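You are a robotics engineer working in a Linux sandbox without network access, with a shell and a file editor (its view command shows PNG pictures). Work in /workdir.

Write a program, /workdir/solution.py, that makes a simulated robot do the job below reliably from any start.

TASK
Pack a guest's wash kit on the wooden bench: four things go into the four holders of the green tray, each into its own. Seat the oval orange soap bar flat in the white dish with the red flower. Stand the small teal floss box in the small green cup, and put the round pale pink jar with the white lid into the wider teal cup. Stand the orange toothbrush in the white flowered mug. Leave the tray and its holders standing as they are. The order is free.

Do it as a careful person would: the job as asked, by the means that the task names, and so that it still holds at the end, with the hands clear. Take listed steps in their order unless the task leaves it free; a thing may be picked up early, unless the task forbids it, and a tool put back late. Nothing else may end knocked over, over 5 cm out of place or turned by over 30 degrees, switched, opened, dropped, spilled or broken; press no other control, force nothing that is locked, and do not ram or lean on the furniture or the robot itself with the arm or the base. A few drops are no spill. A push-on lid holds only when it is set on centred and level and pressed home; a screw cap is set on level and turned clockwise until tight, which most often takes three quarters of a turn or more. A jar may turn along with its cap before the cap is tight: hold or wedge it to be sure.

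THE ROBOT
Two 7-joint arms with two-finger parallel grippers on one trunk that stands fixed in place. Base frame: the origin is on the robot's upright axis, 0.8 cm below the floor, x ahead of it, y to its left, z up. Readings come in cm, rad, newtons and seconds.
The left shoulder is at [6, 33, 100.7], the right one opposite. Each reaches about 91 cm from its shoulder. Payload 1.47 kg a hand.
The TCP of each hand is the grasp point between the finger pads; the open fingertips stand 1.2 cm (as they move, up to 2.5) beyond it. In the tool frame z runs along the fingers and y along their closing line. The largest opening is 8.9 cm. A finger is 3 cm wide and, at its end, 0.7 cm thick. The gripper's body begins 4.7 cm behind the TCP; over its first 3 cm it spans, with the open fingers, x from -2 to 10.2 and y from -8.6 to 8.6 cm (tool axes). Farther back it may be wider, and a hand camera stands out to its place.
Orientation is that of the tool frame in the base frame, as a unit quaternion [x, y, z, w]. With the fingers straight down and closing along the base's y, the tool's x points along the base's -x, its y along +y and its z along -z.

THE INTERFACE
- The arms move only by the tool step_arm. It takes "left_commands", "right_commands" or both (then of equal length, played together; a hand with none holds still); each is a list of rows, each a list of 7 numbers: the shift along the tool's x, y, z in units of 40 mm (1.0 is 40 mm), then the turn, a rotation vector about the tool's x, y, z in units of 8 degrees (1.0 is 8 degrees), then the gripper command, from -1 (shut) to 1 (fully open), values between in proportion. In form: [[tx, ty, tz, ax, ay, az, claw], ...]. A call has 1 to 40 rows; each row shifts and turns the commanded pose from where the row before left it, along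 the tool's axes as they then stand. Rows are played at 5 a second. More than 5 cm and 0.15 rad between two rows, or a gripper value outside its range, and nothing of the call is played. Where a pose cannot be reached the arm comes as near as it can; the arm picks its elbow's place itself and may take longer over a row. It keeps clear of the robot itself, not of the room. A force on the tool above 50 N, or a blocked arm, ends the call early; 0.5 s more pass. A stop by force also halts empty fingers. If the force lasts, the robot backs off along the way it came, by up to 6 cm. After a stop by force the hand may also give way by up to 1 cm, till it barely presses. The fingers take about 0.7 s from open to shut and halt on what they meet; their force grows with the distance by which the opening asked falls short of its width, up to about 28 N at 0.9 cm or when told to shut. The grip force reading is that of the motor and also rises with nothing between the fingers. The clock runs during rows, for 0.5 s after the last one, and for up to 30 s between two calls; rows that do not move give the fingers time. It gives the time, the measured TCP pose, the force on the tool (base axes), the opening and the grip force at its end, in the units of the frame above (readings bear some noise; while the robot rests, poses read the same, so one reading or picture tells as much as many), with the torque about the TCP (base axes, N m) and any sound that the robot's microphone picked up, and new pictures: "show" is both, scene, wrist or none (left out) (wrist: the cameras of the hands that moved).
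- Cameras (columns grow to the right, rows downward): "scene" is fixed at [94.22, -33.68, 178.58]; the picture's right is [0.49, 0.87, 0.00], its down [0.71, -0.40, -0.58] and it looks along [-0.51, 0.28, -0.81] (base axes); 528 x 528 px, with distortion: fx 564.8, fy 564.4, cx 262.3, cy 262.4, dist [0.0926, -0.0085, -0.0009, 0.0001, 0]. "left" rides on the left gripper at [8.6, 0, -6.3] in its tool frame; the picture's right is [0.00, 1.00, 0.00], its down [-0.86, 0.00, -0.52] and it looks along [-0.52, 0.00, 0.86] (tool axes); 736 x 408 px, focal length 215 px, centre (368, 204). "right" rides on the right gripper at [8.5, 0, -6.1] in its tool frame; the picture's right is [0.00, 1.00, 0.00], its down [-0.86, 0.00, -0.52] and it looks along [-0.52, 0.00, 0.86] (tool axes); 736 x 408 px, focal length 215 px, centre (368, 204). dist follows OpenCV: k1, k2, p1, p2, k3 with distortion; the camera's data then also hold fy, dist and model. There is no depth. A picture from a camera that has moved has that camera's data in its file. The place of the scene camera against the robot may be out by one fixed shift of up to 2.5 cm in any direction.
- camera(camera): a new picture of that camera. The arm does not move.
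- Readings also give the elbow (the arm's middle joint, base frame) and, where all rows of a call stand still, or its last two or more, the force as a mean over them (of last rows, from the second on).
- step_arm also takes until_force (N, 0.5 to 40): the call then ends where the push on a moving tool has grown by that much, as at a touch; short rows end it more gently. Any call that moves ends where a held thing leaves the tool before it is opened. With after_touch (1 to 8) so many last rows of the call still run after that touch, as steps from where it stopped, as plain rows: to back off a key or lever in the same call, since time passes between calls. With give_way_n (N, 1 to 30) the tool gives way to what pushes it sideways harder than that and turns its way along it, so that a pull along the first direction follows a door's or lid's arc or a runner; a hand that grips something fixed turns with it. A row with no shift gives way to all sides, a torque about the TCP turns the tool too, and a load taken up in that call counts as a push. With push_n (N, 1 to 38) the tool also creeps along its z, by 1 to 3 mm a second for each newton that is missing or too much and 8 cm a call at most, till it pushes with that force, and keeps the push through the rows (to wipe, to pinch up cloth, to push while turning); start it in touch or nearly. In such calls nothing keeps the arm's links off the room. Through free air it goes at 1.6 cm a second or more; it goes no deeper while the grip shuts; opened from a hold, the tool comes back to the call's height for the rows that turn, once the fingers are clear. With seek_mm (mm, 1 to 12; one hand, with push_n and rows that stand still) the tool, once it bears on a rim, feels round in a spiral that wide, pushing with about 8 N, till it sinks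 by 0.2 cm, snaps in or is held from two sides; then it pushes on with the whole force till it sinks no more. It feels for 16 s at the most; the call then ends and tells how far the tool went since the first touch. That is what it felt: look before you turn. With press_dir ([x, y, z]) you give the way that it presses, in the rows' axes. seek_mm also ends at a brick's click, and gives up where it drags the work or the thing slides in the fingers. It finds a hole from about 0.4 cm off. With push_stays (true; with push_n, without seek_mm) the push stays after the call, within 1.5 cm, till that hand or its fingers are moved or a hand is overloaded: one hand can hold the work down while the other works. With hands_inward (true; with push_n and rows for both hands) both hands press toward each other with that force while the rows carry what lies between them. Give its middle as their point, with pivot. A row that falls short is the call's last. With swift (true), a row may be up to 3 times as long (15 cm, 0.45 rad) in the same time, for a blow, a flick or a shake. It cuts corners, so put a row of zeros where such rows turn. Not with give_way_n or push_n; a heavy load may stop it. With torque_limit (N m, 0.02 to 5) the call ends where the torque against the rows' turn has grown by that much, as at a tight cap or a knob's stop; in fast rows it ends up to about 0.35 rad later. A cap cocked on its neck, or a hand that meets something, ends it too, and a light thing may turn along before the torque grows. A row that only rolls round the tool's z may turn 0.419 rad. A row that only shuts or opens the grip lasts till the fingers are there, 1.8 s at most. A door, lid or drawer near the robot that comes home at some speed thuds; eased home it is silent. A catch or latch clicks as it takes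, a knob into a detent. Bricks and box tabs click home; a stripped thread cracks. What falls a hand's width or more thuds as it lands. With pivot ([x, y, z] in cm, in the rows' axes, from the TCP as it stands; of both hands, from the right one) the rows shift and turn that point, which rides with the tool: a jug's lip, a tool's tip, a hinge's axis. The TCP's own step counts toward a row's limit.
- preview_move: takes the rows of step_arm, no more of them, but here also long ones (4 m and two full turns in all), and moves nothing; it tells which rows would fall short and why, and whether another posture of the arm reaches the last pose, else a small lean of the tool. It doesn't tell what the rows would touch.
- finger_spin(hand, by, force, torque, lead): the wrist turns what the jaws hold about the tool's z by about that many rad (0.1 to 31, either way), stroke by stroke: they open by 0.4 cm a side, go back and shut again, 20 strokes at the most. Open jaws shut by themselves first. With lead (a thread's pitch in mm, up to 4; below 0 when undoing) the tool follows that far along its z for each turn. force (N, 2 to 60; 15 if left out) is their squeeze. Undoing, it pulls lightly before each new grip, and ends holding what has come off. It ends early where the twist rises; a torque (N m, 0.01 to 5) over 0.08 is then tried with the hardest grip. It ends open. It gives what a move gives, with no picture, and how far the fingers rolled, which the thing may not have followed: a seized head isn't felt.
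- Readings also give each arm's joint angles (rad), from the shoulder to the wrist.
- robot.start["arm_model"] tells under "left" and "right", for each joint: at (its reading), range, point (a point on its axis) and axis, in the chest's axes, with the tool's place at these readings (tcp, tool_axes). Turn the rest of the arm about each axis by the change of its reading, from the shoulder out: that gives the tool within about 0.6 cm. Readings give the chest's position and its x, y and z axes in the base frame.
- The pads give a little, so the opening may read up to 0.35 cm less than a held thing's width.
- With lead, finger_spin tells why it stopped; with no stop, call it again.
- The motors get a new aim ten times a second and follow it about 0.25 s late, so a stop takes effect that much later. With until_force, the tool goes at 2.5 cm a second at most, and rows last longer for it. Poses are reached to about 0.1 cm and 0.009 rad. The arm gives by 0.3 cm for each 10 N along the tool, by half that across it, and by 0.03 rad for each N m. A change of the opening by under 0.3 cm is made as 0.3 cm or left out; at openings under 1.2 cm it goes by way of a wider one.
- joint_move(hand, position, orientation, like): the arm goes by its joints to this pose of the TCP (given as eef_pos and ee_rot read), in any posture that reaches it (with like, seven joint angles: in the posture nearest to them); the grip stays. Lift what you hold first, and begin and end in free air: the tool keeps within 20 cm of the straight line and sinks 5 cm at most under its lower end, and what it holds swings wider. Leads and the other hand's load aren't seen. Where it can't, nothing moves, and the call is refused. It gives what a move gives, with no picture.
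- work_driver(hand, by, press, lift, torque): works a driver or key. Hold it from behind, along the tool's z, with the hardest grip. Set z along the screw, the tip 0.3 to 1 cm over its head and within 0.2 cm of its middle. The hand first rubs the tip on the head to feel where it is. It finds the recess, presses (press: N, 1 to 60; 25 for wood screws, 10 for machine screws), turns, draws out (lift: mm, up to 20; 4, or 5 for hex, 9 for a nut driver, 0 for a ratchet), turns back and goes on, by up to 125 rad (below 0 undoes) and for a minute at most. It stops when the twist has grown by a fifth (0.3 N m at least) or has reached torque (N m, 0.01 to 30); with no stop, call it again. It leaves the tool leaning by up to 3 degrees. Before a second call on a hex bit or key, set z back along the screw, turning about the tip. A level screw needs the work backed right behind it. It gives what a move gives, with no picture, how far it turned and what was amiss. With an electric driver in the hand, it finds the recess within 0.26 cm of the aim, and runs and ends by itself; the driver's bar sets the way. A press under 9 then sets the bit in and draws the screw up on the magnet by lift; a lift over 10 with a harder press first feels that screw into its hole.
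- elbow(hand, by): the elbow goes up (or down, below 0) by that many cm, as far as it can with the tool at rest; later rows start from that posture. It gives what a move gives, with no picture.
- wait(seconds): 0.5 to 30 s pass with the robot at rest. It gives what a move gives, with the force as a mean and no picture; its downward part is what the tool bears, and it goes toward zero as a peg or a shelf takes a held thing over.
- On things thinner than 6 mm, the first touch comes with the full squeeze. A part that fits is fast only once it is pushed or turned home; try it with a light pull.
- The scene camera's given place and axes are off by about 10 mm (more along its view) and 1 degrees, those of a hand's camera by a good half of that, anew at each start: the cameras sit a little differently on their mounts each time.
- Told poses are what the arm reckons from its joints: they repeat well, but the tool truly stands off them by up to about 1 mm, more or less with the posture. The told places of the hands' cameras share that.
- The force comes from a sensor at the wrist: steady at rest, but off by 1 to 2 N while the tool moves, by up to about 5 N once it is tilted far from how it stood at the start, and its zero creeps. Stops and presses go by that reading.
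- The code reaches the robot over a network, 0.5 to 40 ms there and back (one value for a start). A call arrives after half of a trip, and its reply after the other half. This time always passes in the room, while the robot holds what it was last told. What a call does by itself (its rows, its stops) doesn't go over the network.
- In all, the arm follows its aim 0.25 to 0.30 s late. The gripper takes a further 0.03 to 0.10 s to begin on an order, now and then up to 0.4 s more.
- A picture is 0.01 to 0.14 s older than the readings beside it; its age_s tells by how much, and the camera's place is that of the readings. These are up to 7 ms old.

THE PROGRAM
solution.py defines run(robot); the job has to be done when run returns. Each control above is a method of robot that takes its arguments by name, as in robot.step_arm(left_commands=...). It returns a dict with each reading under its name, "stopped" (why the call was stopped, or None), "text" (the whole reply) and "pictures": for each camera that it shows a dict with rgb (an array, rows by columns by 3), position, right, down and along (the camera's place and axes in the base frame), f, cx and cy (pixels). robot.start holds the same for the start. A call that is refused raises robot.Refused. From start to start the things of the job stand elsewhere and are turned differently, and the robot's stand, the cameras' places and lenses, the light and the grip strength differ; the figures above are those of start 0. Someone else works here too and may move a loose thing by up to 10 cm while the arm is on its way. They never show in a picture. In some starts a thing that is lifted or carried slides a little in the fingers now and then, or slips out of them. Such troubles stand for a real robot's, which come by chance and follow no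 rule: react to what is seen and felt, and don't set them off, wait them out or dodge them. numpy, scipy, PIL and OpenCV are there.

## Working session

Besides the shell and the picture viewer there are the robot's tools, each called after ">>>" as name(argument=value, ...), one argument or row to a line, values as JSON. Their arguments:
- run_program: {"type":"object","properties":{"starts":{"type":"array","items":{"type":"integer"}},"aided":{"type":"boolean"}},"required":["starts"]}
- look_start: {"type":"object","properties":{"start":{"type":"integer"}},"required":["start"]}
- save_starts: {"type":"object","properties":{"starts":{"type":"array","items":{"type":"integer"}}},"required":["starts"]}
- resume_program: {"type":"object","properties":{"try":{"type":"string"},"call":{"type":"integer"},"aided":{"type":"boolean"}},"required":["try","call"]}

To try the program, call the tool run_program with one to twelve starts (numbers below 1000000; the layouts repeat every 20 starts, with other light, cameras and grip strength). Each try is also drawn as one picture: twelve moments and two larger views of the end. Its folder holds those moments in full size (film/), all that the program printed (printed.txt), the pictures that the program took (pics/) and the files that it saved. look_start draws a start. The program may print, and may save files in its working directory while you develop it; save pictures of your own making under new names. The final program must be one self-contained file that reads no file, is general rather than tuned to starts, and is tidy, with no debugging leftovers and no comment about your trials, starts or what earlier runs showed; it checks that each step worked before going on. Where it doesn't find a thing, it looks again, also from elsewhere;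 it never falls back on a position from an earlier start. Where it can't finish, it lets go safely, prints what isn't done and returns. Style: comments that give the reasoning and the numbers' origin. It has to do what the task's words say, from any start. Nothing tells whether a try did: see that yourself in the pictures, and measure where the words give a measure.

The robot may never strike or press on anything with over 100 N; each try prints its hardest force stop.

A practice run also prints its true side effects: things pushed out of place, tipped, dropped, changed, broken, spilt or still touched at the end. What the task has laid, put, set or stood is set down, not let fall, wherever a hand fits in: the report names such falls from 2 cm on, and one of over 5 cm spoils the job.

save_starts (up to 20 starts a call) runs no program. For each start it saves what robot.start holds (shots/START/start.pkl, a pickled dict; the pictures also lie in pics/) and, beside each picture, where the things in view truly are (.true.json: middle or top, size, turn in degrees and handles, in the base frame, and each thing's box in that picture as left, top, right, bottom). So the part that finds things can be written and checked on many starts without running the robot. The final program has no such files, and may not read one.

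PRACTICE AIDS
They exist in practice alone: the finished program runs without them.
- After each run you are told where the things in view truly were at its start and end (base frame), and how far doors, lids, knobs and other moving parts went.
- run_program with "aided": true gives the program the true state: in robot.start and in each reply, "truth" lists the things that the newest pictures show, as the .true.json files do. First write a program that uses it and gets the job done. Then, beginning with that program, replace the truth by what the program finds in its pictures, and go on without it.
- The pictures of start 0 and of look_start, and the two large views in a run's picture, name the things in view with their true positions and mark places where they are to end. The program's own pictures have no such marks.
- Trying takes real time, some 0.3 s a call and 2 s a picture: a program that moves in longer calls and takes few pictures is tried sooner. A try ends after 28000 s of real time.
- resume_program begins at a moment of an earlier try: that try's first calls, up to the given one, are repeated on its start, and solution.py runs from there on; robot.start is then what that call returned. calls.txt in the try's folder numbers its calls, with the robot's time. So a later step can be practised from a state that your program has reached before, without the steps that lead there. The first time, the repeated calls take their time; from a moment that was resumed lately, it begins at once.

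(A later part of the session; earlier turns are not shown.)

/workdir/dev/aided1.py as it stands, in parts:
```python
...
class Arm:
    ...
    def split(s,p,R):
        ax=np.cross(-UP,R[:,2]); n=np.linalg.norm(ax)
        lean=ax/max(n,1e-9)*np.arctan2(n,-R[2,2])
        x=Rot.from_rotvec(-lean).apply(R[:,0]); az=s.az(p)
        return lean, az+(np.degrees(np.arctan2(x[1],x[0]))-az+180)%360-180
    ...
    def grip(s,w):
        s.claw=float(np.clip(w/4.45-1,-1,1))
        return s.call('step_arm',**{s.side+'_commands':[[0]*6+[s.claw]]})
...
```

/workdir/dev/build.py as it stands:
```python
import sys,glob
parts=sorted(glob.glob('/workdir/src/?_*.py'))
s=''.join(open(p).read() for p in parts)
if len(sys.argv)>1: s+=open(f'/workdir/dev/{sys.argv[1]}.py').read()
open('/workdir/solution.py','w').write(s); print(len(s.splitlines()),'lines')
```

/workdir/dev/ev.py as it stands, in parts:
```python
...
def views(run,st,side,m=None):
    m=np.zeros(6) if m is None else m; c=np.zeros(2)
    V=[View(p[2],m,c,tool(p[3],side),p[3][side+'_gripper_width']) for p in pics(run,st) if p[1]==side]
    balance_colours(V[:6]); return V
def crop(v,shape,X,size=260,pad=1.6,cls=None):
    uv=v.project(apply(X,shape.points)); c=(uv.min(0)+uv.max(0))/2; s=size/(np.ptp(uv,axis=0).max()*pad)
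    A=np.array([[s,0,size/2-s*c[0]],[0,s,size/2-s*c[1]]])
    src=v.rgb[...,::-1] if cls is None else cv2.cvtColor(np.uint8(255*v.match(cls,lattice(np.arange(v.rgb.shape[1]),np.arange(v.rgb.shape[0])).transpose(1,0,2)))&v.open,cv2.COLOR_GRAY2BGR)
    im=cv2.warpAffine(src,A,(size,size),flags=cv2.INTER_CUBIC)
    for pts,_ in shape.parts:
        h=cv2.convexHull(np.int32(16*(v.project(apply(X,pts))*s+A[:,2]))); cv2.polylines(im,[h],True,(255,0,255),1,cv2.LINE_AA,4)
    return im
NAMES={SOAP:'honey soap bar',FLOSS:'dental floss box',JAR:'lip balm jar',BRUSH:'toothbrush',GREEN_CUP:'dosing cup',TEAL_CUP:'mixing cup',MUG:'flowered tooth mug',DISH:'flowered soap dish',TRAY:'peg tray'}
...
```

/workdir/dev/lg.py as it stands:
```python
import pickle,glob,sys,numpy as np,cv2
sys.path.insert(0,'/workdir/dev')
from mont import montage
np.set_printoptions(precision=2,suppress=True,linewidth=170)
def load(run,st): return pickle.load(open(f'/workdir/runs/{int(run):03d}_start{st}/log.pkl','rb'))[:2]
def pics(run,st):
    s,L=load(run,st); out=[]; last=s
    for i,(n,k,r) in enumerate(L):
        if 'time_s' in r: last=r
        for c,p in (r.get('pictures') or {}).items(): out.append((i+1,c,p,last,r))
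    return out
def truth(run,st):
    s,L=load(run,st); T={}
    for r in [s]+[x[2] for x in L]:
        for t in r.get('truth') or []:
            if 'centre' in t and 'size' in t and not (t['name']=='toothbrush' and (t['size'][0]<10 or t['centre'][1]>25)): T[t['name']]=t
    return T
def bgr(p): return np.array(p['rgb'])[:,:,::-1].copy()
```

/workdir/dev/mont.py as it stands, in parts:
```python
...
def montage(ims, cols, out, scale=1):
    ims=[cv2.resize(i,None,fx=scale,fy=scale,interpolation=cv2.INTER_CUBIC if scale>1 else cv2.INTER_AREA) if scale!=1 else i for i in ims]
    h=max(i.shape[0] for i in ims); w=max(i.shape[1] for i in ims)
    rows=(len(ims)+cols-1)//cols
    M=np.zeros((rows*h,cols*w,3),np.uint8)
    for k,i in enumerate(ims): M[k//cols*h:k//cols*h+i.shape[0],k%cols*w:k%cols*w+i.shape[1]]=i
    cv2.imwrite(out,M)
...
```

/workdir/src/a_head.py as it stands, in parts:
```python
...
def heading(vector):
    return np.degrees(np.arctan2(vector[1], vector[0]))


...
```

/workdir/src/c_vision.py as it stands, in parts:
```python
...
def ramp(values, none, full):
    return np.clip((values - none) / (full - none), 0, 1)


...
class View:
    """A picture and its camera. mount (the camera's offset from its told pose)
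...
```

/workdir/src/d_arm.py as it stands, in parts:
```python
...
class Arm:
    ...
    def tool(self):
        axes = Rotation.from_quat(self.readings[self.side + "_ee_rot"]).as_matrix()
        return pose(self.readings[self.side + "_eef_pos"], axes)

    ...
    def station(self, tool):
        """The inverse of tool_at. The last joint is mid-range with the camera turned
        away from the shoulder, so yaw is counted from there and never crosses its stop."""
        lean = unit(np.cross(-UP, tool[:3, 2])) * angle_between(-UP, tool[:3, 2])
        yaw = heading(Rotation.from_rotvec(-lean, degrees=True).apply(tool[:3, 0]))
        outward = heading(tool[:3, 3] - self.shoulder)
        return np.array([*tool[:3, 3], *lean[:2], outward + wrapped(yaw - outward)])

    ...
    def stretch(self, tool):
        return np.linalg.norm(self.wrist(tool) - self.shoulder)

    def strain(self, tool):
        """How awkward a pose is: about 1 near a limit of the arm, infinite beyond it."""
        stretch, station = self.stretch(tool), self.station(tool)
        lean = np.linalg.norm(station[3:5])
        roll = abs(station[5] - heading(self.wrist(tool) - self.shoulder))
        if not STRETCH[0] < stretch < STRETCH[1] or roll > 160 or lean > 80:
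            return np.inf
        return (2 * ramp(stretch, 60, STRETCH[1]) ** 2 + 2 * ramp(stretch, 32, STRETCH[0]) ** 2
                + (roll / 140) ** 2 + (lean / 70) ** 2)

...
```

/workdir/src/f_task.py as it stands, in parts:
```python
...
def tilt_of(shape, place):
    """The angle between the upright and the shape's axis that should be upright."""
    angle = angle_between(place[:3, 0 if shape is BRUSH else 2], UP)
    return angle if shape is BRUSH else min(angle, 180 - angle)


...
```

```bash
cd /workdir && df -h . | tail -1 && python - <<'E'
s=open('src/d_arm.py').read()
s=s.replace('''                + (roll / 140) ** 2 + (lean / 70) ** 2)''','''                + (roll / 140) ** 2 + (lean / 70) ** 2 + ramp(tool[1, 3] * self.sign, 0, -20))''')
open('src/d_arm.py','w').write(s)
E
cat > dev/trace.py <<'E'


# ================= dev tracing =================
import sys, pickle, time, traceback
_NAMES={SOAP:'honey soap bar',FLOSS:'dental floss box',JAR:'lip balm jar',BRUSH:'toothbrush',GREEN_CUP:'dosing cup',TEAL_CUP:'mixing cup',MUG:'flowered tooth mug',DISH:'flowered soap dish',TRAY:'peg tray'}
_LOG=[]; _T={}; _EV=[]; _S={'t':0}
def _say(*a): print(f"[{len(_LOG)} {_S['t']:.0f}s]",*a,file=_S['f'],flush=True)
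def _note(r):
    for t in r.get('truth') or []:
        if isinstance(t,dict) and 'centre' in t and 'size' in t:
            if t['name']=='toothbrush' and abs(max(t['size'])-18.9)>0.35 and t['centre'][1]>20: continue
            if t['name']=='toothbrush' and (t['centre'][1]>25 or t['centre'][0]>88): continue
            _T[t['name']]=t
class _Robot:
    def __init__(s,r): s.r=r; s.start=r.start; s.Refused=r.Refused; _note(r.start)
    def __getattr__(s,n):
        def f(**k):
            try: r=getattr(s.r,n)(**k)
            except s.Refused as e: _LOG.append((n,k,{})); _say('REFUSED',n,e); raise
            q=dict(r); q['pictures']={c:{a:b for a,b in p.items() if a!='rgb'} for c,p in r['pictures'].items()}
            _LOG.append((n,k,q)); _note(r); _S['t']=r.get('time_s',_S['t'])
            if r['stopped']: _say('stop:',r['stopped'][:90])
            if n=='preview_move' and 'row' in r['text']: _say('preview:',r['text'][:170])
            return r
        return f
def _err(k,X):
    t=_T.get(_NAMES[k])
    if X is None: return 'None'
    return f"{X[:3,3]}"+(f" err {X[:3,3]-t['centre']} dyaw {(heading(X[:3,0])-t['yaw']+90)%180-90:.0f} tilt {t['tilt']}" if t else '')
def _wrap(cls,name,post):
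    f=getattr(cls,name)
    def g(*a,**k):
        r=f(*a,**k); post(r,*a); return r
    setattr(cls,name,g)
def _state(P): return dict(sites={h.name:p for h,p in P.sites.items()},places={h.name:p for h,p in P.places.items()},mounts={a.side:(a.mount.copy(),a.cast.copy()) for a in P.arms},loads={a.side:a.load and (a.load[0].name,a.load[1]) for a in P.arms})
_wrap(Packer,'__init__',lambda r,P,*a:_S.update(P=P))
_wrap(Arm,'view',lambda r,a,*x:_EV.append((len(_LOG),a.side,_state(_S['P']))))
_wrap(Packer,'measure_holders',lambda r,P,*a:[_say(h.name,_err(h,p)) for h,p in P.sites.items()])
_wrap(Packer,'search',lambda r,P,sh,*a:_say('search',sh.name,f'{r[0]:.2f}',_err(sh,r[1])))
_wrap(Packer,'is_seated',lambda r,P,sh,*a:_say('seated',sh.name,r,_err(sh,P.places.get(sh)),sh in P.places and f'{tilt_of(sh,P.places[sh]):.0f}'))
_wrap(Packer,'pick_up',lambda r,P,sh,pl,*a:_say('picked',pl.arm.opening))
_wrap(Packer,'measure_load',lambda r,P,a,*x:_say('load belief',_err(a.load[0],a.tool@a.load[1]),'fit',_err(a.load[0],r)))
_plan=plan_transfer
def plan_transfer(arms,shape,place,holder,site,*a):
    t0=time.time(); p=_plan(arms,shape,place,holder,site,*a); o='NONE'
    if p:
        m=p.arm; o=f'{m.side} {p.cost:.1f} w{p.grip.width:.1f}'
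        for t in (p.source@p.grip.tool,site@p.seat.home@p.grip.tool):
            o+=f' ({m.station(t)[5]-heading(t[:3,3]-m.shoulder):.0f},{np.degrees(np.arcsin(t[2,0])):.0f},{m.stretch(t):.0f})'
    _say('plan',shape.name,'->',holder.name,o,f'{time.time()-t0:.1f}s'); return p
_run=run
def run(robot):
    np.set_printoptions(precision=2,suppress=True)
    _S['f']=open('out.txt','w'); so=sys.stdout; sys.stdout=_S['f']
    try: _run(_Robot(robot))
    except Exception: traceback.print_exc(file=_S['f']); print('CRASH',file=so)
    finally:
        sys.stdout=so; _say('end'); _S['f'].close()
        pickle.dump(({k:v for k,v in robot.start.items() if k!='pictures'},_LOG,_EV),open('log.pkl','wb'))
E
python dev/build.py trace && python -c "import solution"
```

```text
/dev/vda        252G  1.9G   80G   3% /
1250 lines
```

>>> run_program(
  starts=[0,1,2],
  aided=true,
)

```text
start 0: the program ran to its end; ended at 518 s after 341 calls; force stops 0; side effects: rose mug tipped; rose mug was pushed out of place; picture: runs/007_start0/film.png
truly, at the start (base frame, cm): dental floss box middle [54.7, -34.1, 89.2], turned 118.0 degrees; dosing cup top [50.9, -10.0, 87.7], turned -96.0 degrees; honey soap bar middle [54.3, 33.8, 88.3], turned -28.0 degrees; flower dish top [53.1, 2.3, 87.8], turned -6.0 degrees; lip balm jar middle [53.3, 20.4, 88.7], turned -96.0 degrees; mixing cup middle [63.1, 2.3, 90.7], turned -96.0 degrees; toothbrush middle [48.7, -43.3, 87.6], turned 30.0 degrees; rose mug top [60.8, -11.0, 87.8], turned -96.0 degrees; dosing cup middle [50.9, -10.0, 90.2], turned -96.0 degrees; flowered tooth mug middle [60.8, -11.0, 92.5], turned -96.0 degrees; peg tray middle [57.1, -3.1, 89.8], turned -96.0 degrees; flowered soap dish middle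 [53.1, 2.3, 88.4], turned -6.0 degrees; lip balm jar lid middle [53.3, 20.4, 90.2], turned -96.0 degrees
truly, at the end (base frame, cm): dental floss box middle [49.8, -9.5, 90.2], turned -135.0 degrees; dosing cup top [49.8, -9.6, 87.7], turned -96.0 degrees; honey soap bar middle [53.3, 2.4, 89.3], turned -93.0 degrees; flower dish top [53.1, 2.3, 87.8], turned -6.0 degrees; mixing cup middle [63.6, 2.9, 90.7], turned -96.0 degrees; toothbrush middle [54.0, -14.6, 94.6], turned -125.0 degrees; rose mug top [59.6, -9.5, 89.5], turned -66.0 degrees; toothbrush middle [56.3, 45.4, 87.4], turned -96.0 degrees
truly, parts that move: left bench top drawer slides from 0 (shut) to 343 (open) mm: 0 at the start, 0 to 0 on the way, 0 at the end; battery tester bay spring contact slides from 0 (shut) to 3 (open) mm: -0 at the start, -0 to -0 on the way, -0 at the end; battery tester switch turns from -7 (shut) to 7 (open) degrees: -7 at the start, -7 to -7 on the way, -7 at the end; wax warmer dial turns from 0 (shut) to 180 (open) degrees: 0 at the start, 0 to 0 on the way, 0 at the end

start 1: the program ran to its end; ended at 467 s after 258 calls; force stops 0; side effects: none; picture: runs/007_start1/film.png
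truly, at the start (base frame, cm): dental floss box middle [69.9, -17.3, 89.0], turned 163.0 degrees; dosing cup top [49.8, -1.9, 87.5], turned -91.0 degrees; honey soap bar middle [44.0, 43.0, 88.1], turned 90.0 degrees; flower dish top [51.1, 10.5, 87.6], turned -1.0 degrees; lip balm jar middle [50.0, 28.6, 88.5], turned -91.0 degrees; mixing cup middle [61.1, 11.3, 90.5], turned -91.0 degrees; toothbrush middle [60.8, -34.2, 87.4], turned -148.0 degrees; rose mug top [59.8, -2.2, 87.6], turned -91.0 degrees; lip balm jar lid middle [50.0, 28.6, 90.0], turned -91.0 degrees; flowered soap dish middle [51.1, 10.5, 88.2], turned -1.0 degrees; dosing cup middle [49.8, -1.9, 90.0], turned -91.0 degrees; peg tray middle [55.5, 5.4, 89.6], turned -91.0 degrees; flowered tooth mug middle [59.8, -2.2, 92.3], turned -91.0 degrees
truly, at the end (base frame, cm): dental floss box middle [49.8, -1.9, 90.0], turned 45.0 degrees; dosing cup top [49.9, -1.9, 87.5], turned -91.0 degrees; honey soap bar middle [51.3, 10.5, 89.1], turned 88.0 degrees; flower dish top [51.1, 10.5, 87.6], turned -1.0 degrees; mixing cup middle [61.2, 11.3, 90.5], turned -91.0 degrees; toothbrush middle [60.7, -0.8, 96.7], turned 79.0 degrees; rose mug top [59.8, -2.2, 87.6], turned -91.0 degrees; toothbrush middle [51.2, 53.7, 87.2], turned -91.0 degrees
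truly, parts that move: left bench top drawer slides from 0 (shut) to 343 (open) mm: 0 at the start, 0 to 0 on the way, 0 at the end; battery tester switch turns from -7 (shut) to 7 (open) degrees: -7 at the start, -7 to -7 on the way, -7 at the end; battery tester bay spring contact slides from 0 (shut) to 3 (open) mm: -0 at the start, -0 to -0 on the way, -0 at the end

start 2: the program ran to its end; ended at 457 s after 260 calls; force stops 0; side effects: none; picture: runs/007_start2/film.png
truly, at the start (base frame, cm): dental floss box middle [58.9, -33.2, 88.1], turned -158.0 degrees; dosing cup top [64.1, -1.7, 86.6], turned -88.0 degrees; honey soap bar middle [65.0, 42.7, 87.2], turned 94.0 degrees; flower dish top [64.8, 10.8, 86.7], turned 2.0 degrees; lip balm jar middle [62.8, 28.8, 87.6], turned -88.0 degrees; mixing cup middle [74.7, 12.1, 89.7], turned -88.0 degrees; toothbrush middle [74.2, -31.6, 86.5], turned -115.0 degrees; rose mug top [74.1, -1.4, 86.7], turned -88.0 degrees; dosing cup middle [64.1, -1.7, 89.2], turned -88.0 degrees; lip balm jar lid middle [62.8, 28.8, 89.1], turned -88.0 degrees
truly, at the end (base frame, cm): dental floss box middle [64.2, -1.6, 89.0], turned -135.0 degrees; dosing cup top [64.2, -1.6, 86.6], turned -88.0 degrees; honey soap bar middle [64.9, 11.0, 88.2], turned 92.0 degrees; flower dish top [64.8, 10.8, 86.7], turned 2.0 degrees; mixing cup middle [74.8, 12.1, 89.7], turned -88.0 degrees; toothbrush middle [75.8, -2.3, 95.9], turned 5.0 degrees; toothbrush middle [62.6, 54.0, 86.3], turned -88.0 degrees
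truly, parts that move: left bench top drawer slides from 0 (shut) to 343 (open) mm: 0 at the start, 0 to 0 on the way, 0 at the end; battery tester switch turns from -7 (shut) to 7 (open) degrees: -7 at the start, -7 to -7 on the way, -7 at the end; wax warmer dial turns from 0 (shut) to 180 (open) degrees: 0 at the start, 0 to 0 on the way, 0 at the end; battery tester bay spring contact slides from 0 (shut) to 3 (open) mm: -0 at the start, -0 to -0 on the way, -0 at the end; right bench top drawer slides from 0 (shut) to 343 (open) mm: 0 at the start, 0 to 0 on the way, 0 at the end; brush washer button button slides from 0 (shut) to 3 (open) mm: -0 at the start, -0 to -0 on the way, -0 at the end
```

```bash
cd /workdir; wc -l src/*; cut -c1-200 runs/007_start0/out.txt | head -90
```

```text
  104 src/a_head.py
  113 src/b_shapes.py
  349 src/c_vision.py
  142 src/d_arm.py
  188 src/e_plan.py
  295 src/f_task.py
 1191 total
[26 61s] green tray [57.04 -3.16 86.84] err [-0.06 -0.06 -2.96] dyaw -90 tilt 0
[26 61s] flowered dish [53.08  2.38 86.84] err [-0.02  0.08 -1.56] dyaw 88 tilt 0
[26 61s] green cup [ 50.76 -10.04  86.84] err [-0.14 -0.04 -3.36] dyaw -84 tilt 0
[26 61s] teal cup [62.92  2.2  86.84] err [-0.18 -0.1  -3.86] dyaw -84 tilt 0
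[26 61s] flowered mug [ 60.68 -11.04  86.84] err [-0.12 -0.04 -5.66] dyaw -84 tilt 0
[26 61s] search jar 0.89 [53.22 20.26 88.89] err [-0.08 -0.14  0.19] dyaw -22 tilt 0
[26 61s] search soap bar 0.98 [54.29 33.7  88.34] err [-0.01 -0.1   0.04] dyaw 1 tilt 0
[26 61s] search floss box 0.96 [ 54.7  -34.2   89.24] err [-0.   -0.1   0.04] dyaw -1 tilt 0
[26 61s] search toothbrush 0.90 [ 48.59 -43.37  87.42] err [-0.11 -0.07 -0.18] dyaw 0 tilt 0
[31 76s] search jar 0.96 [53.22 20.26 88.89] err [-0.08 -0.14  0.19] dyaw -24 tilt 0
[32 76s] preview: every row is in reach
[32 76s] plan jar -> teal cup left 3.5 w5.2 (0,0,44) (-2,0,60) 1.7s
[40 87s] picked 5.11
[42 91s] load belief [62.9   2.18 98.27] err [-0.1  -0.02  0.27] dyaw 80 tilt 0 fit [62.75  2.26 98.15] err [-0.25  0.06  0.15] dyaw 80 tilt 0
[45 98s] stop: stopped in row 12 (left hand): the force on the tool changed by as much as was asked; the 
[51 104s] seated jar True [63.63  3.01 89.76] err [0.03 0.01 0.16] dyaw 31 tilt 0 7
[55 109s] search soap bar 1.00 [54.3  33.74 88.34] err [ 0.   -0.06  0.04] dyaw 1 tilt 0
[56 109s] preview: every row is in reach
[56 109s] plan soap bar -> flowered dish left 1.9 w6.4 (62,0,43) (25,0,51) 0.9s
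[64 124s] picked 6.37
[66 128s] load belief [53.24  2.39 96.32] err [-0.06 -0.01  0.02] dyaw 1 tilt 0 fit [52.74  2.46 95.76] err [-0.56  0.06 -0.54] dyaw 1 tilt 0
[69 135s] stop: stopped in row 11 (left hand): the force on the tool changed by as much as was asked; the 
[75 142s] seated soap bar False [52.91  2.45 89.01] err [-0.19 -0.05 -0.29] dyaw 0 tilt 0 28
[79 146s] search soap bar 0.97 [52.96  2.43 89.34] err [-0.14 -0.07  0.04] dyaw -2 tilt 0
[80 146s] preview: every row is in reach
[80 146s] plan soap bar -> flowered dish left 1.9 w6.4 (21,0,51) (25,0,51) 1.2s
[88 158s] picked 6.4
[90 160s] load belief [53.11  2.38 96.24] err [-0.29 -0.02  0.04] dyaw -6 tilt 0 fit [52.68  2.45 95.68] err [-0.72  0.05 -0.52] dyaw -6 tilt 0
[93 167s] stop: stopped in row 10 (left hand): the force on the tool changed by as much as was asked; the 
[99 174s] seated soap bar False [53.19  2.42 89.01] err [-0.21  0.02 -0.29] dyaw -0 tilt 0 26
[103 178s] search soap bar 0.98 [53.21  2.36 89.34] err [-0.19 -0.04  0.04] dyaw -1 tilt 0
[104 178s] preview: every row is in reach
[104 178s] plan soap bar -> flowered dish left 2.0 w6.4 (30,0,51) (25,0,51) 1.1s
[112 191s] picked 6.33
[114 192s] load belief [52.97  2.33 96.27] err [-0.23 -0.07 -0.03] dyaw -3 tilt 1 fit [52.77  2.36 95.88] err [-0.43 -0.04 -0.42] dyaw -3 tilt 1
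[117 199s] stop: stopped in row 11 (left hand): the force on the tool changed by as much as was asked; the 
[123 207s] seated soap bar False [53.21  2.45 88.98] err [-0.19 -0.05 -0.32] dyaw -0 tilt 0 26
[127 210s] search soap bar 0.92 [53.3   2.44 89.34] err [-0.1  -0.06  0.04] dyaw -3 tilt 0
[128 210s] preview: every row is in reach
[128 210s] plan soap bar -> flowered dish left 1.9 w6.4 (25,0,51) (25,0,51) 1.4s
[136 223s] picked 6.29
[138 224s] load belief [53.01  2.28 96.3 ] err [-0.29 -0.02  0.  ] dyaw -3 tilt 0 fit [52.77  2.31 95.88] err [-0.53  0.01 -0.42] dyaw -3 tilt 0
[141 231s] stop: stopped in row 11 (left hand): the force on the tool changed by as much as was asked; the 
[147 239s] seated soap bar False [53.26  2.28 89.02] err [-0.14 -0.02 -0.28] dyaw -0 tilt 0 29
[151 242s] search soap bar 0.95 [53.21  2.2  89.34] err [-0.19 -0.1   0.04] dyaw -0 tilt 0
[152 242s] preview: every row is in reach
[152 242s] plan soap bar -> flowered dish left 2.1 w6.4 (28,0,51) (25,0,51) 1.4s
[160 255s] picked 6.33
[162 257s] load belief [53.12  2.36 96.32] err [-0.18 -0.04  0.02] dyaw -4 tilt 0 fit [52.69  2.42 95.81] err [-0.61  0.02 -0.49] dyaw -4 tilt 0
[165 264s] stop: stopped in row 11 (left hand): the force on the tool changed by as much as was asked; the 
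[171 271s] seated soap bar False [53.09  2.34 88.97] err [-0.21 -0.06 -0.33] dyaw -1 tilt 0 26
[175 275s] search soap bar 0.94 [53.16  2.31 89.34] err [-0.14 -0.09  0.04] dyaw -3 tilt 0
[176 275s] preview: every row is in reach
[176 275s] plan soap bar -> flowered dish left 1.9 w6.4 (26,0,51) (25,0,51) 1.3s
[184 288s] picked 6.33
[186 290s] load belief [53.09  2.35 96.31] err [-0.21 -0.05  0.01] dyaw -3 tilt 0 fit [52.79  2.39 95.85] err [-0.51 -0.01 -0.45] dyaw -3 tilt 0
[189 296s] stop: stopped in row 11 (left hand): the force on the tool changed by as much as was asked; the 
[195 304s] seated soap bar False [53.23  2.43 89.  ] err [-0.17  0.03 -0.3 ] dyaw -0 tilt 0 28
[199 307s] search soap bar 0.91 [53.31  2.41 89.34] err [-0.09  0.01  0.04] dyaw -3 tilt 0
[200 307s] preview: every row is in reach
[200 307s] plan soap bar -> flowered dish left 1.9 w6.4 (25,0,51) (25,0,51) 1.4s
[208 320s] picked 6.33
[210 322s] load belief [53.08  2.33 96.4 ] err [-0.22 -0.07  0.  ] dyaw -3 tilt 1 fit [52.81  2.38 95.92] err [-0.49 -0.02 -0.48] dyaw -3 tilt 1
[213 329s] stop: stopped in row 12 (left hand): the force on the tool changed by as much as was asked; the 
[219 336s] seated soap bar False [53.2   2.37 88.99] err [-0.2  -0.03 -0.31] dyaw -1 tilt 0 29
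[223 340s] search soap bar 0.96 [53.2   2.36 89.34] err [-0.2  -0.04  0.04] dyaw 0 tilt 0
[224 340s] preview: every row is in reach
[224 340s] plan soap bar -> flowered dish left 2.0 w6.4 (28,0,51) (25,0,51) 1.4s
[232 353s] picked 6.33
[234 354s] load belief [53.09  2.32 96.29] err [-0.21  0.02 -0.01] dyaw -5 tilt 0 fit [52.73  2.37 95.89] err [-0.57  0.07 -0.41] dyaw -5 tilt 0
[237 361s] stop: stopped in row 11 (left hand): the force on the tool changed by as much as was asked; the 
[243 369s] seated soap bar False [53.08  2.4  88.98] err [-0.22  0.   -0.32] dyaw -0 tilt 0 26
[248 377s] search floss box 0.94 [ 54.73 -34.17  89.24] err [ 0.03 -0.07  0.04] dyaw -0 tilt 0
[249 377s] preview: every row is in reach
[249 377s] plan floss box -> green cup right 2.9 w1.8 (-61,0,44) (18,0,46) 1.0s
[257 390s] picked 1.81
[259 395s] load belief [ 50.92 -10.06  97.74] err [ 0.02 -0.16  0.04] dyaw -0 tilt 0 fit [ 50.8  -10.18  97.4 ] err [-0.1  -0.28 -0.3 ] dyaw -0 tilt 0
[262 402s] stop: stopped in row 10 (right hand): the force on the tool changed by as much as was asked; the
[268 409s] seated floss box True [ 50.56 -10.13  91.01] err [-0.14 -0.23  0.81] dyaw -1 tilt 0 7
[272 414s] search toothbrush 0.94 [ 48.56 -43.42  87.42] err [-0.14 -0.12 -0.18] dyaw -0 tilt 0
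[273 414s] preview: every row is in reach
[273 414s] plan toothbrush -> flowered mug right 4.8 w0.8 (40,-15,47) (-7,57,36) 1.3s
[279 425s] stop: stopped in row 5 (right hand): the force on the tool changed by as much as was asked; the 
[282 429s] picked 0.8
[284 434s] load belief [ 63.44 -10.24 108.72] err [ 0.24 -0.04 -0.08] dyaw -0 tilt 72 fit [ 63.36 -10.27 108.37] err [ 0.16 -0.07 -0.43] dyaw -0 tilt 72
[287 443s] stop: stopped in row 11 (right hand): the force on the tool changed by as much as was asked; the
[293 451s] seated toothbrush False [ 61.97 -10.65  96.96] err [-0.43 -0.15  0.16] dyaw -1 tilt 66 18
[297 455s] search toothbrush 0.29 [52.61 -1.54 88.42] err [-9.79  8.96 -8.38] dyaw 49 tilt 66
[301 459s] search toothbrush 0.34 [ 69.02 -21.33  87.42] err [  6.62 -10.83  -9.38] dyaw -61 tilt 66
[305 464s] search toothbrush 0.31 [52.89 -1.13 88.42] err [-9.51 10.67 -8.48] dyaw 76 tilt 68
```

View /workdir/runs/007_start0/film.png

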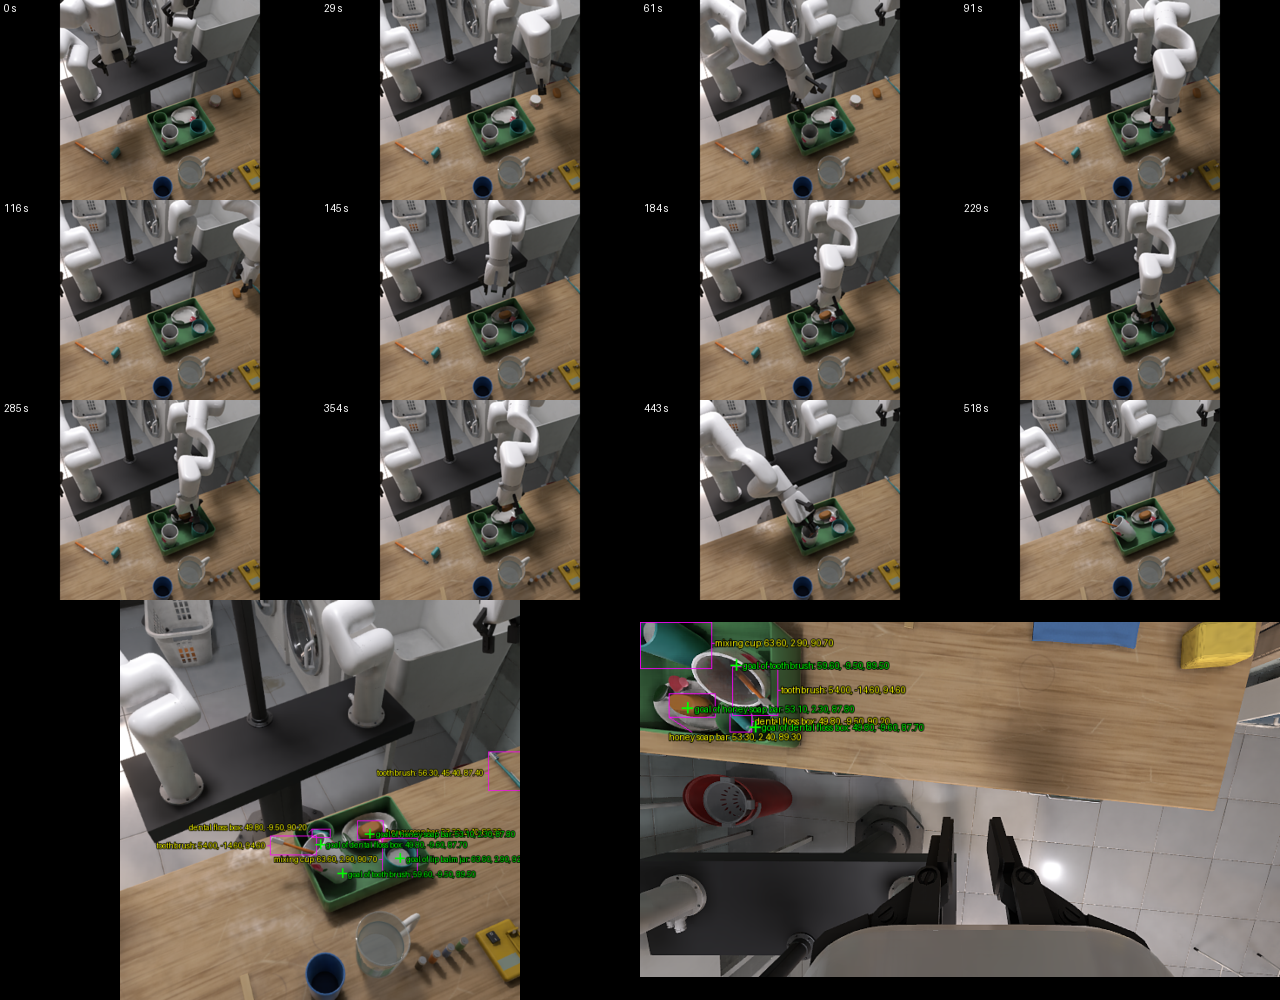

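```bash
cd /workdir && for s in 1 2; do echo == $s; grep -v "preview: every\|stop: stopped in row 1[0-2]" runs/007_start$s/out.txt | awk '/soap/{n++; if(n>6) next} /picked 6/{next} {print}' | cut -c1-170 | sed -n '2,5p;10,34p'; done
cat > dev/rv.py <<'E'
from ev import *
import json
BY={k.name:k for k in NAMES}
class Try:
    def __init__(s,run,st):
        s.dir=f'/workdir/runs/{int(run):03d}_start{st}'; s.start,s.L,s.EV=pickle.load(open(s.dir+'/log.pkl','rb')); s.ev={n:(side,S) for n,side,S in s.EV}; s.tag=f'{run}/{st}'
        s.mounts=s.EV[-1][2]['mounts']
    def reading(s,n):
        for _,_,r in s.L[:n][::-1]:
            if 'time_s' in r: return r
        return s.start
    def view(s,n):
        side,p=list(s.L[n-1][2]['pictures'].items())[0]; p=dict(p); p['rgb']=cv2.imread(f'{s.dir}/pics/{n:03d}_{side}.png')[...,::-1]; r=s.reading(n)
        return View(p,*s.mounts[side],tool(r,side),r[side+'_gripper_width'])
    def sites(s,n): return {BY[k]:v for k,v in s.ev[n][1]['sites'].items()}
    def places(s,n): return {BY[k]:v for k,v in s.ev[n][1]['places'].items()}
    def load(s,n):
        side,S=s.ev[n]; l=S['loads'][side]; return l and (BY[l[0]],l[1])
    def truth(s,n,k):
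        for _,_,r in s.L[:n][::-1]:
            for t in r.get('truth') or []:
                if t['name']==NAMES[k] and 'centre' in t and not (k is BRUSH and (t['centre'][1]>25 or t['centre'][0]>88)): return t
    def marks(s,word):
        return [(int(l[1:].split()[0]),l) for l in open(s.dir+'/out.txt') if l.startswith('[') and word in l]
    def before(s,n,k=1): return [m for m in s.ev if m<=n][-k:]
def label(im,t): cv2.putText(im,str(t),(3,14),0,.45,(0,255,255),1,cv2.LINE_AA); return im
E
cd dev && python - <<'E'
from rv import *
ims=[]
for st in (0,1,2):
    T=Try(7,st); seen=set()
    for n,_ in T.marks('load belief'):
        sh,h=T.load(n)
        if sh in seen: continue
        seen.add(sh); v=T.view(n); X=v.tool@h
        ims+=[crop(v,sh,X,210,1.4),crop(v,sh,X,210,1.4,sh.parts[0][1])]
montage(ims,8,'/workdir/view/a.png')
E
```

```text
== 1
[26 62s] flowered dish [51.08 10.75 86.58] err [-0.02  0.25 -1.62] dyaw 86 tilt 0
[26 62s] green cup [49.75 -1.84 86.58] err [-0.05  0.06 -3.42] dyaw -89 tilt 0
[26 62s] teal cup [60.95 11.32 86.58] err [-0.15  0.02 -3.92] dyaw -89 tilt 0
[26 62s] flowered mug [59.71 -2.08 86.58] err [-0.09  0.12 -5.72] dyaw -89 tilt 0
[31 77s] search jar 0.88 [49.99 28.54 88.63] err [-0.01 -0.06  0.13] dyaw -49 tilt 0
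[32 77s] plan jar -> teal cup left 4.2 w5.2 (1,0,40) (7,0,54) 2.6s
[40 90s] picked 5.15
[42 94s] load belief [60.97 11.16 98.05] err [-0.13 -0.14  0.15] dyaw 75 tilt 1 fit [60.93 11.17 97.95] err [-0.17 -0.13  0.05] dyaw 75 tilt 1
[51 107s] seated jar True [61.12 11.47 90.01] err [-0.08  0.07  0.61] dyaw 28 tilt 0 8
[55 112s] search soap bar 1.00 [43.97 43.02 88.08] err [-0.03  0.02 -0.02] dyaw -2 tilt 0
[56 112s] plan soap bar -> flowered dish left 19.5 w6.4 (-17,0,34) (21,0,45) 1.2s
[66 131s] load belief [50.9  10.73 96.23] err [ 0.1  -0.07 -0.07] dyaw 1 tilt 1 fit [50.01 10.81 95.6 ] err [-0.79  0.01 -0.7 ] dyaw 1 tilt 1
[75 146s] seated soap bar False [50.96 10.93 88.33] err [-0.04  0.13 -0.77] dyaw -3 tilt 0 36
[79 149s] search soap bar 0.81 [51.06 10.77 89.56] err [ 0.06 -0.03  0.46] dyaw -2 tilt 0
[79 149s] plan soap bar -> flowered dish NONE 0.1s
[133 255s] stop: stopped in row 5 (left hand): the held thing left the tool; the commanded pose is now the 
[148 277s] picked 3.92
[150 280s] load belief [50.93 10.67 95.98] err [-0.17  0.17 -0.02] dyaw -3 tilt 0 fit [50.99 11.2  94.89] err [-0.11  0.7  -1.11] dyaw -3 tilt 0
[164 305s] search floss box 0.87 [ 69.91 -17.25  88.98] err [ 0.01  0.05 -0.02] dyaw -3 tilt 0
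[165 305s] plan floss box -> green cup right 6.3 w1.8 (146,0,61) (10,0,49) 1.6s
[173 320s] picked 1.79
[175 326s] load belief [49.74 -1.74 97.39] err [-0.06 -0.04 -0.11] dyaw 0 tilt 0 fit [49.8  -1.69 97.37] err [-0.    0.01 -0.13] dyaw 0 tilt 0
[184 340s] seated floss box True [49.63 -1.78 90.39] err [-0.17  0.12  0.39] dyaw 1 tilt 1 6
[188 345s] search toothbrush 0.89 [ 60.9  -34.15  87.16] err [ 0.1   0.05 -0.24] dyaw -1 tilt 0
[189 345s] plan toothbrush -> flowered mug right 5.2 w0.8 (35,15,40) (-106,-57,54) 1.5s
[197 358s] picked 0.8
[199 366s] load belief [ 59.02   0.69 108.49] err [ 0.02  0.19 -0.31] dyaw -0 tilt 72 fit [ 58.89   1.21 108.05] err [-0.11  0.71 -0.75] dyaw 1 tilt 72
[208 387s] seated toothbrush False [59.23 -0.83 96.53] err [ 0.03 -0.23  0.03] dyaw -2 tilt 66 18
[212 391s] search toothbrush 0.26 [50.91 15.51 88.16] err [-8.29 16.11 -8.34] dyaw -39 tilt 66
== 2
[26 61s] flowered dish [64.69 11.01 85.76] err [-0.11  0.21 -1.54] dyaw 86 tilt 0
[26 61s] green cup [64.05 -1.61 85.76] err [-0.05  0.09 -3.44] dyaw 88 tilt 0
[26 61s] teal cup [74.53 12.03 85.76] err [-0.17 -0.07 -3.94] dyaw 88 tilt 0
[26 61s] flowered mug [74.01 -1.37 85.76] err [-0.09  0.03 -5.64] dyaw 88 tilt 0
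[31 77s] search jar 0.91 [62.81 28.75 87.81] err [ 0.01 -0.05  0.21] dyaw -51 tilt 0
[32 77s] plan jar -> teal cup left 4.8 w5.2 (0,15,44) (17,15,59) 1.2s
[40 90s] picked 5.12
[42 95s] load belief [74.48 12.03 97.1 ] err [-0.12 -0.07  0.2 ] dyaw 26 tilt 1 fit [74.83 12.03 97.76] err [ 0.23 -0.07  0.86] dyaw 26 tilt 1
[51 108s] seated jar True [74.55 12.16 89.03] err [-0.25  0.06  0.53] dyaw 30 tilt 0 11
[55 113s] search soap bar 1.00 [65.01 42.73 87.26] err [0.01 0.03 0.06] dyaw -1 tilt 0
[56 113s] plan soap bar -> flowered dish left 1.7 w6.4 (-6,0,54) (19,0,57) 0.8s
[66 130s] load belief [64.78 10.96 95.21] err [ 0.08 -0.04  0.01] dyaw 2 tilt 0 fit [64.21 10.98 94.64] err [-0.49 -0.02 -0.56] dyaw 2 tilt 0
[75 145s] seated soap bar False [64.68 10.99 87.66] err [-0.02 -0.01 -0.54] dyaw -1 tilt 0 29
[79 148s] search soap bar 0.79 [64.54 11.02 88.26] err [-0.16  0.02  0.06] dyaw 1 tilt 0
[80 148s] plan soap bar -> flowered dish left 1.9 w6.4 (18,0,57) (19,0,57) 0.9s
[90 163s] load belief [64.74 11.05 95.24] err [-0.16  0.15  0.04] dyaw -3 tilt 0 fit [64.22 11.07 94.6 ] err [-0.68  0.17 -0.6 ] dyaw -3 tilt 0
[158 289s] search floss box 0.95 [ 58.78 -33.17  88.16] err [-0.12  0.03  0.06] dyaw 1 tilt 0
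[159 289s] plan floss box -> green cup right 3.8 w1.8 (23,0,48) (17,0,61) 1.0s
[167 301s] picked 1.8
[169 305s] load belief [64.08 -1.65 96.57] err [-0.12 -0.05  0.17] dyaw -0 tilt 1 fit [64.26 -1.48 96.3 ] err [ 0.06  0.12 -0.1 ] dyaw -0 tilt 1
[178 319s] seated floss box True [64.03 -1.66 89.77] err [-0.17 -0.06  0.77] dyaw -1 tilt 0 2
[182 324s] search toothbrush 0.91 [ 74.2  -31.6   86.34] err [-0.    0.   -0.16] dyaw -0 tilt 0
[183 324s] plan toothbrush -> flowered mug right 5.3 w0.8 (-113,-15,58) (5,57,51) 1.1s
[191 340s] picked 0.8
[193 348s] load belief [ 76.49   0.2  107.43] err [ 0.09  0.1  -0.07] dyaw -0 tilt 72 fit [ 76.38   0.14 106.77] err [-0.02  0.04 -0.73] dyaw -1 tilt 72
[196 357s] stop: stopped in row 9 (right hand): the force on the tool changed by as much as was asked; the 
[202 364s] seated toothbrush False [75.27 -0.59 96.14] err [-0.43  0.01  0.44] dyaw -2 tilt 65 18
[206 368s] search toothbrush 0.28 [64.3   6.94 87.34] err [-11.4    7.54  -8.36] dyaw 34 tilt 65
[211 380s] search toothbrush 0.33 [78.37 -0.29 86.74] err [ 2.67  0.31 -8.96] dyaw -11 tilt 65[ WARN:0@0.402] global loadsave.cpp:275 findDecoder imread_('/workdir/runs/007_start0/pics/042_left.png'): can't open/read file: check file path/integrity
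Traceback (most recent call last):
  File "<stdin>", line 8, in <module>
  File "/workdir/dev/rv.py", line 13, in view
    side,p=list(s.L[n-1][2]['pictures'].items())[0]; p=dict(p); p['rgb']=cv2.imread(f'{s.dir}/pics/{n:03d}_{side}.png')[...,::-1]; r=s.reading(n)
                                                                         ~~~~~~~~~~~~~~~~~~~~~~~~~~~~~~~~~~~~~~~~~~~~~~^^^^^^^^^^
TypeError: 'NoneType' object is not subscriptable
```

View /workdir/view/a.png

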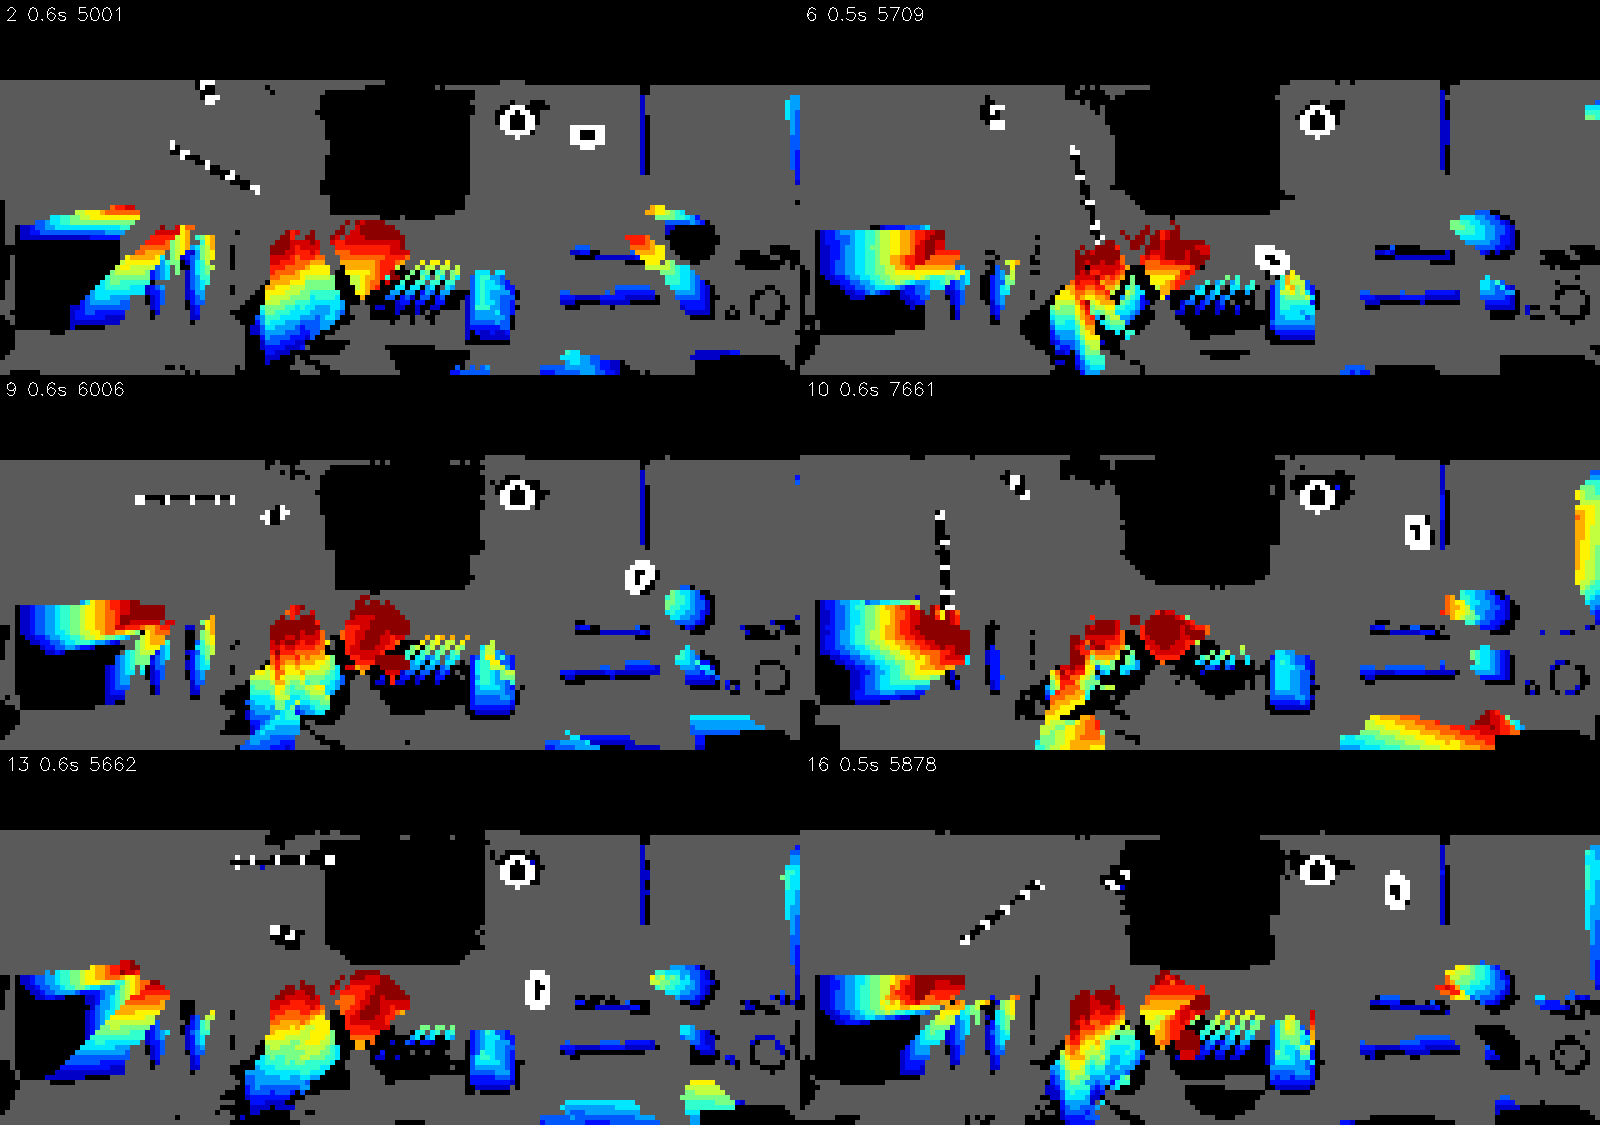

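```bash
cd /workdir && ls runs/007_start0/pics | grep png | head -24 | tr '\n' ' '; sed -n '30,36p' runs/007_start0/calls.txt | cut -c1-120; sed -n '19,62p' runs/007_start1/out.txt | grep -v "preview: every" | cut -c1-150
```

```text
000_left.png 000_right.png 000_scene.png 005_left.png 007_left.png 010_left.png 012_left.png 015_left.png 017_left.png 021_right.png 024_right.png 026_right.png 029_right.png 031_right.png 034_right.png 038_left.png 040_left.png 045_left.png 054_left.png 062_left.png 065_left.png 067_left.png 069_left.png 074_left.png 30 75.6 s step_arm
31 75.6 s camera
32 76.7 s preview_move
33 77.6 s step_arm
34 79.7 s step_arm
35 79.7 s camera
36 81.0 s step_arm
[56 112s] plan soap bar -> flowered dish left 19.5 w6.4 (-17,0,34) (21,0,45) 1.2s
[64 126s] picked 6.37
[66 131s] load belief [50.9  10.73 96.23] err [ 0.1  -0.07 -0.07] dyaw 1 tilt 1 fit [50.01 10.81 95.6 ] err [-0.79  0.01 -0.7 ] dyaw 1 tilt 1
[69 138s] stop: stopped in row 11 (left hand): the force on the tool changed by as much as was asked; the 
[75 146s] seated soap bar False [50.96 10.93 88.33] err [-0.04  0.13 -0.77] dyaw -3 tilt 0 36
[79 149s] search soap bar 0.81 [51.06 10.77 89.56] err [ 0.06 -0.03  0.46] dyaw -2 tilt 0
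[79 149s] plan soap bar -> flowered dish NONE 0.1s
[80 149s] plan soap bar -> bench left 25.5 w6.4 (-162,-30,32) (-103,60,54) 1.0s
The soap bar: it is no longer where it was seen.
[88 168s] search soap bar 0.82 [51.07 10.78 89.56] err [ 0.07 -0.02  0.46] dyaw -3 tilt 0
[88 168s] plan soap bar -> flowered dish NONE 0.1s
[89 168s] plan soap bar -> bench left 26.1 w6.4 (-163,-30,32) (-102,60,52) 1.1s
The soap bar: it is no longer where it was seen.
[97 186s] search soap bar 0.81 [51.05 10.79 89.56] err [ 0.05 -0.01  0.46] dyaw -4 tilt 0
[97 186s] plan soap bar -> flowered dish NONE 0.1s
[98 186s] plan soap bar -> bench left 26.1 w6.4 (-163,-30,32) (-87,60,54) 1.1s
The soap bar: it is no longer where it was seen.
[106 204s] search soap bar 0.81 [51.07 10.81 89.56] err [0.07 0.01 0.46] dyaw -4 tilt 0
[106 204s] plan soap bar -> flowered dish NONE 0.1s
[107 204s] plan soap bar -> bench left 26.4 w6.4 (-164,-30,32) (-103,60,53) 1.3s
The soap bar: it is no longer where it was seen.
[115 223s] search soap bar 0.82 [51.07 10.78 89.56] err [ 0.07 -0.02  0.46] dyaw -3 tilt 0
[115 223s] plan soap bar -> flowered dish NONE 0.1s
[116 223s] plan soap bar -> bench left 26.2 w6.4 (-163,-30,32) (-104,60,52) 1.3s
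The soap bar: it is no longer where it was seen.
[124 241s] search soap bar 0.75 [50.98 10.91 89.08] err [-0.02  0.11 -0.02] dyaw -9 tilt 0
[125 241s] plan soap bar -> flowered dish left 2.6 w6.4 (12,0,45) (21,0,45) 1.7s
[133 255s] stop: stopped in row 5 (left hand): the held thing left the tool; the commanded pose is now the 
The soap bar: it slipped from the fingers.
[139 262s] search soap bar 0.81 [50.73 10.73 89.08] err [-0.07  0.03 -0.02] dyaw -8 tilt 0
[140 262s] plan soap bar -> flowered dish left 9.2 w3.9 (-103,8,46) (-70,8,44) 1.6s
[148 277s] picked 3.92
[150 280s] load belief [50.93 10.67 95.98] err [-0.17  0.17 -0.02] dyaw -3 tilt 0 fit [50.99 11.2  94.89] err [-0.11  0.7  -1.11] dyaw -3 tilt 0
[153 287s] stop: stopped in row 11 (left hand): the force on the tool changed by as much as was asked; the 
[159 295s] seated soap bar False [51.22 10.62 88.3 ] err [-0.08  0.12 -0.8 ] dyaw -3 tilt 0 35
[164 305s] search floss box 0.87 [ 69.91 -17.25  88.98] err [ 0.01  0.05 -0.02] dyaw -3 tilt 0
```

```bash
cd /workdir/dev && python - <<'E'
s=open('rv.py').read()
s=s.replace("cv2.imread(f'{s.dir}/pics/{n:03d}_{side}.png')","cv2.imread(s.files[n])")
s=s.replace("        s.mounts=","        s.files=dict(zip([i+1 for i,l in enumerate(s.L) if l[2].get('pictures')],[f for f in sorted(glob.glob(s.dir+'/pics/*.png'),key=lambda f:int(f.split('/')[-1].split('_')[0])) if '/000_' not in f]))\n        s.mounts=")
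open('rv.py','w').write(s)
E
python - <<'E'
from rv import *
ims=[]
for st in (0,1,2):
    T=Try(7,st); seen=set()
    for n,_ in T.marks('load belief'):
        sh,h=T.load(n)
        if sh in seen: continue
        seen.add(sh); v=T.view(n); X=v.tool@h
        ims+=[crop(v,sh,X,210,1.4),crop(v,sh,X,210,1.4,sh.parts[0][1])]
for st in (0,1,2):
    T=Try(7,st); seen=set()
    for n,l in T.marks('seated'):
        sh=[s for s in HOLDER_OF if s.name in l][0]
        if sh in seen: continue
        seen.add(sh); v=T.view(n); X=T.places(n)[sh]; X[:3,3]=T.truth(n,sh)['centre']
        ims+=[crop(v,sh,X,210,1.7),crop(v,sh,X,210,1.7,sh.parts[0][1])]
montage(ims,8,'/workdir/view/a.png')
E
```

```text
(no output)
```

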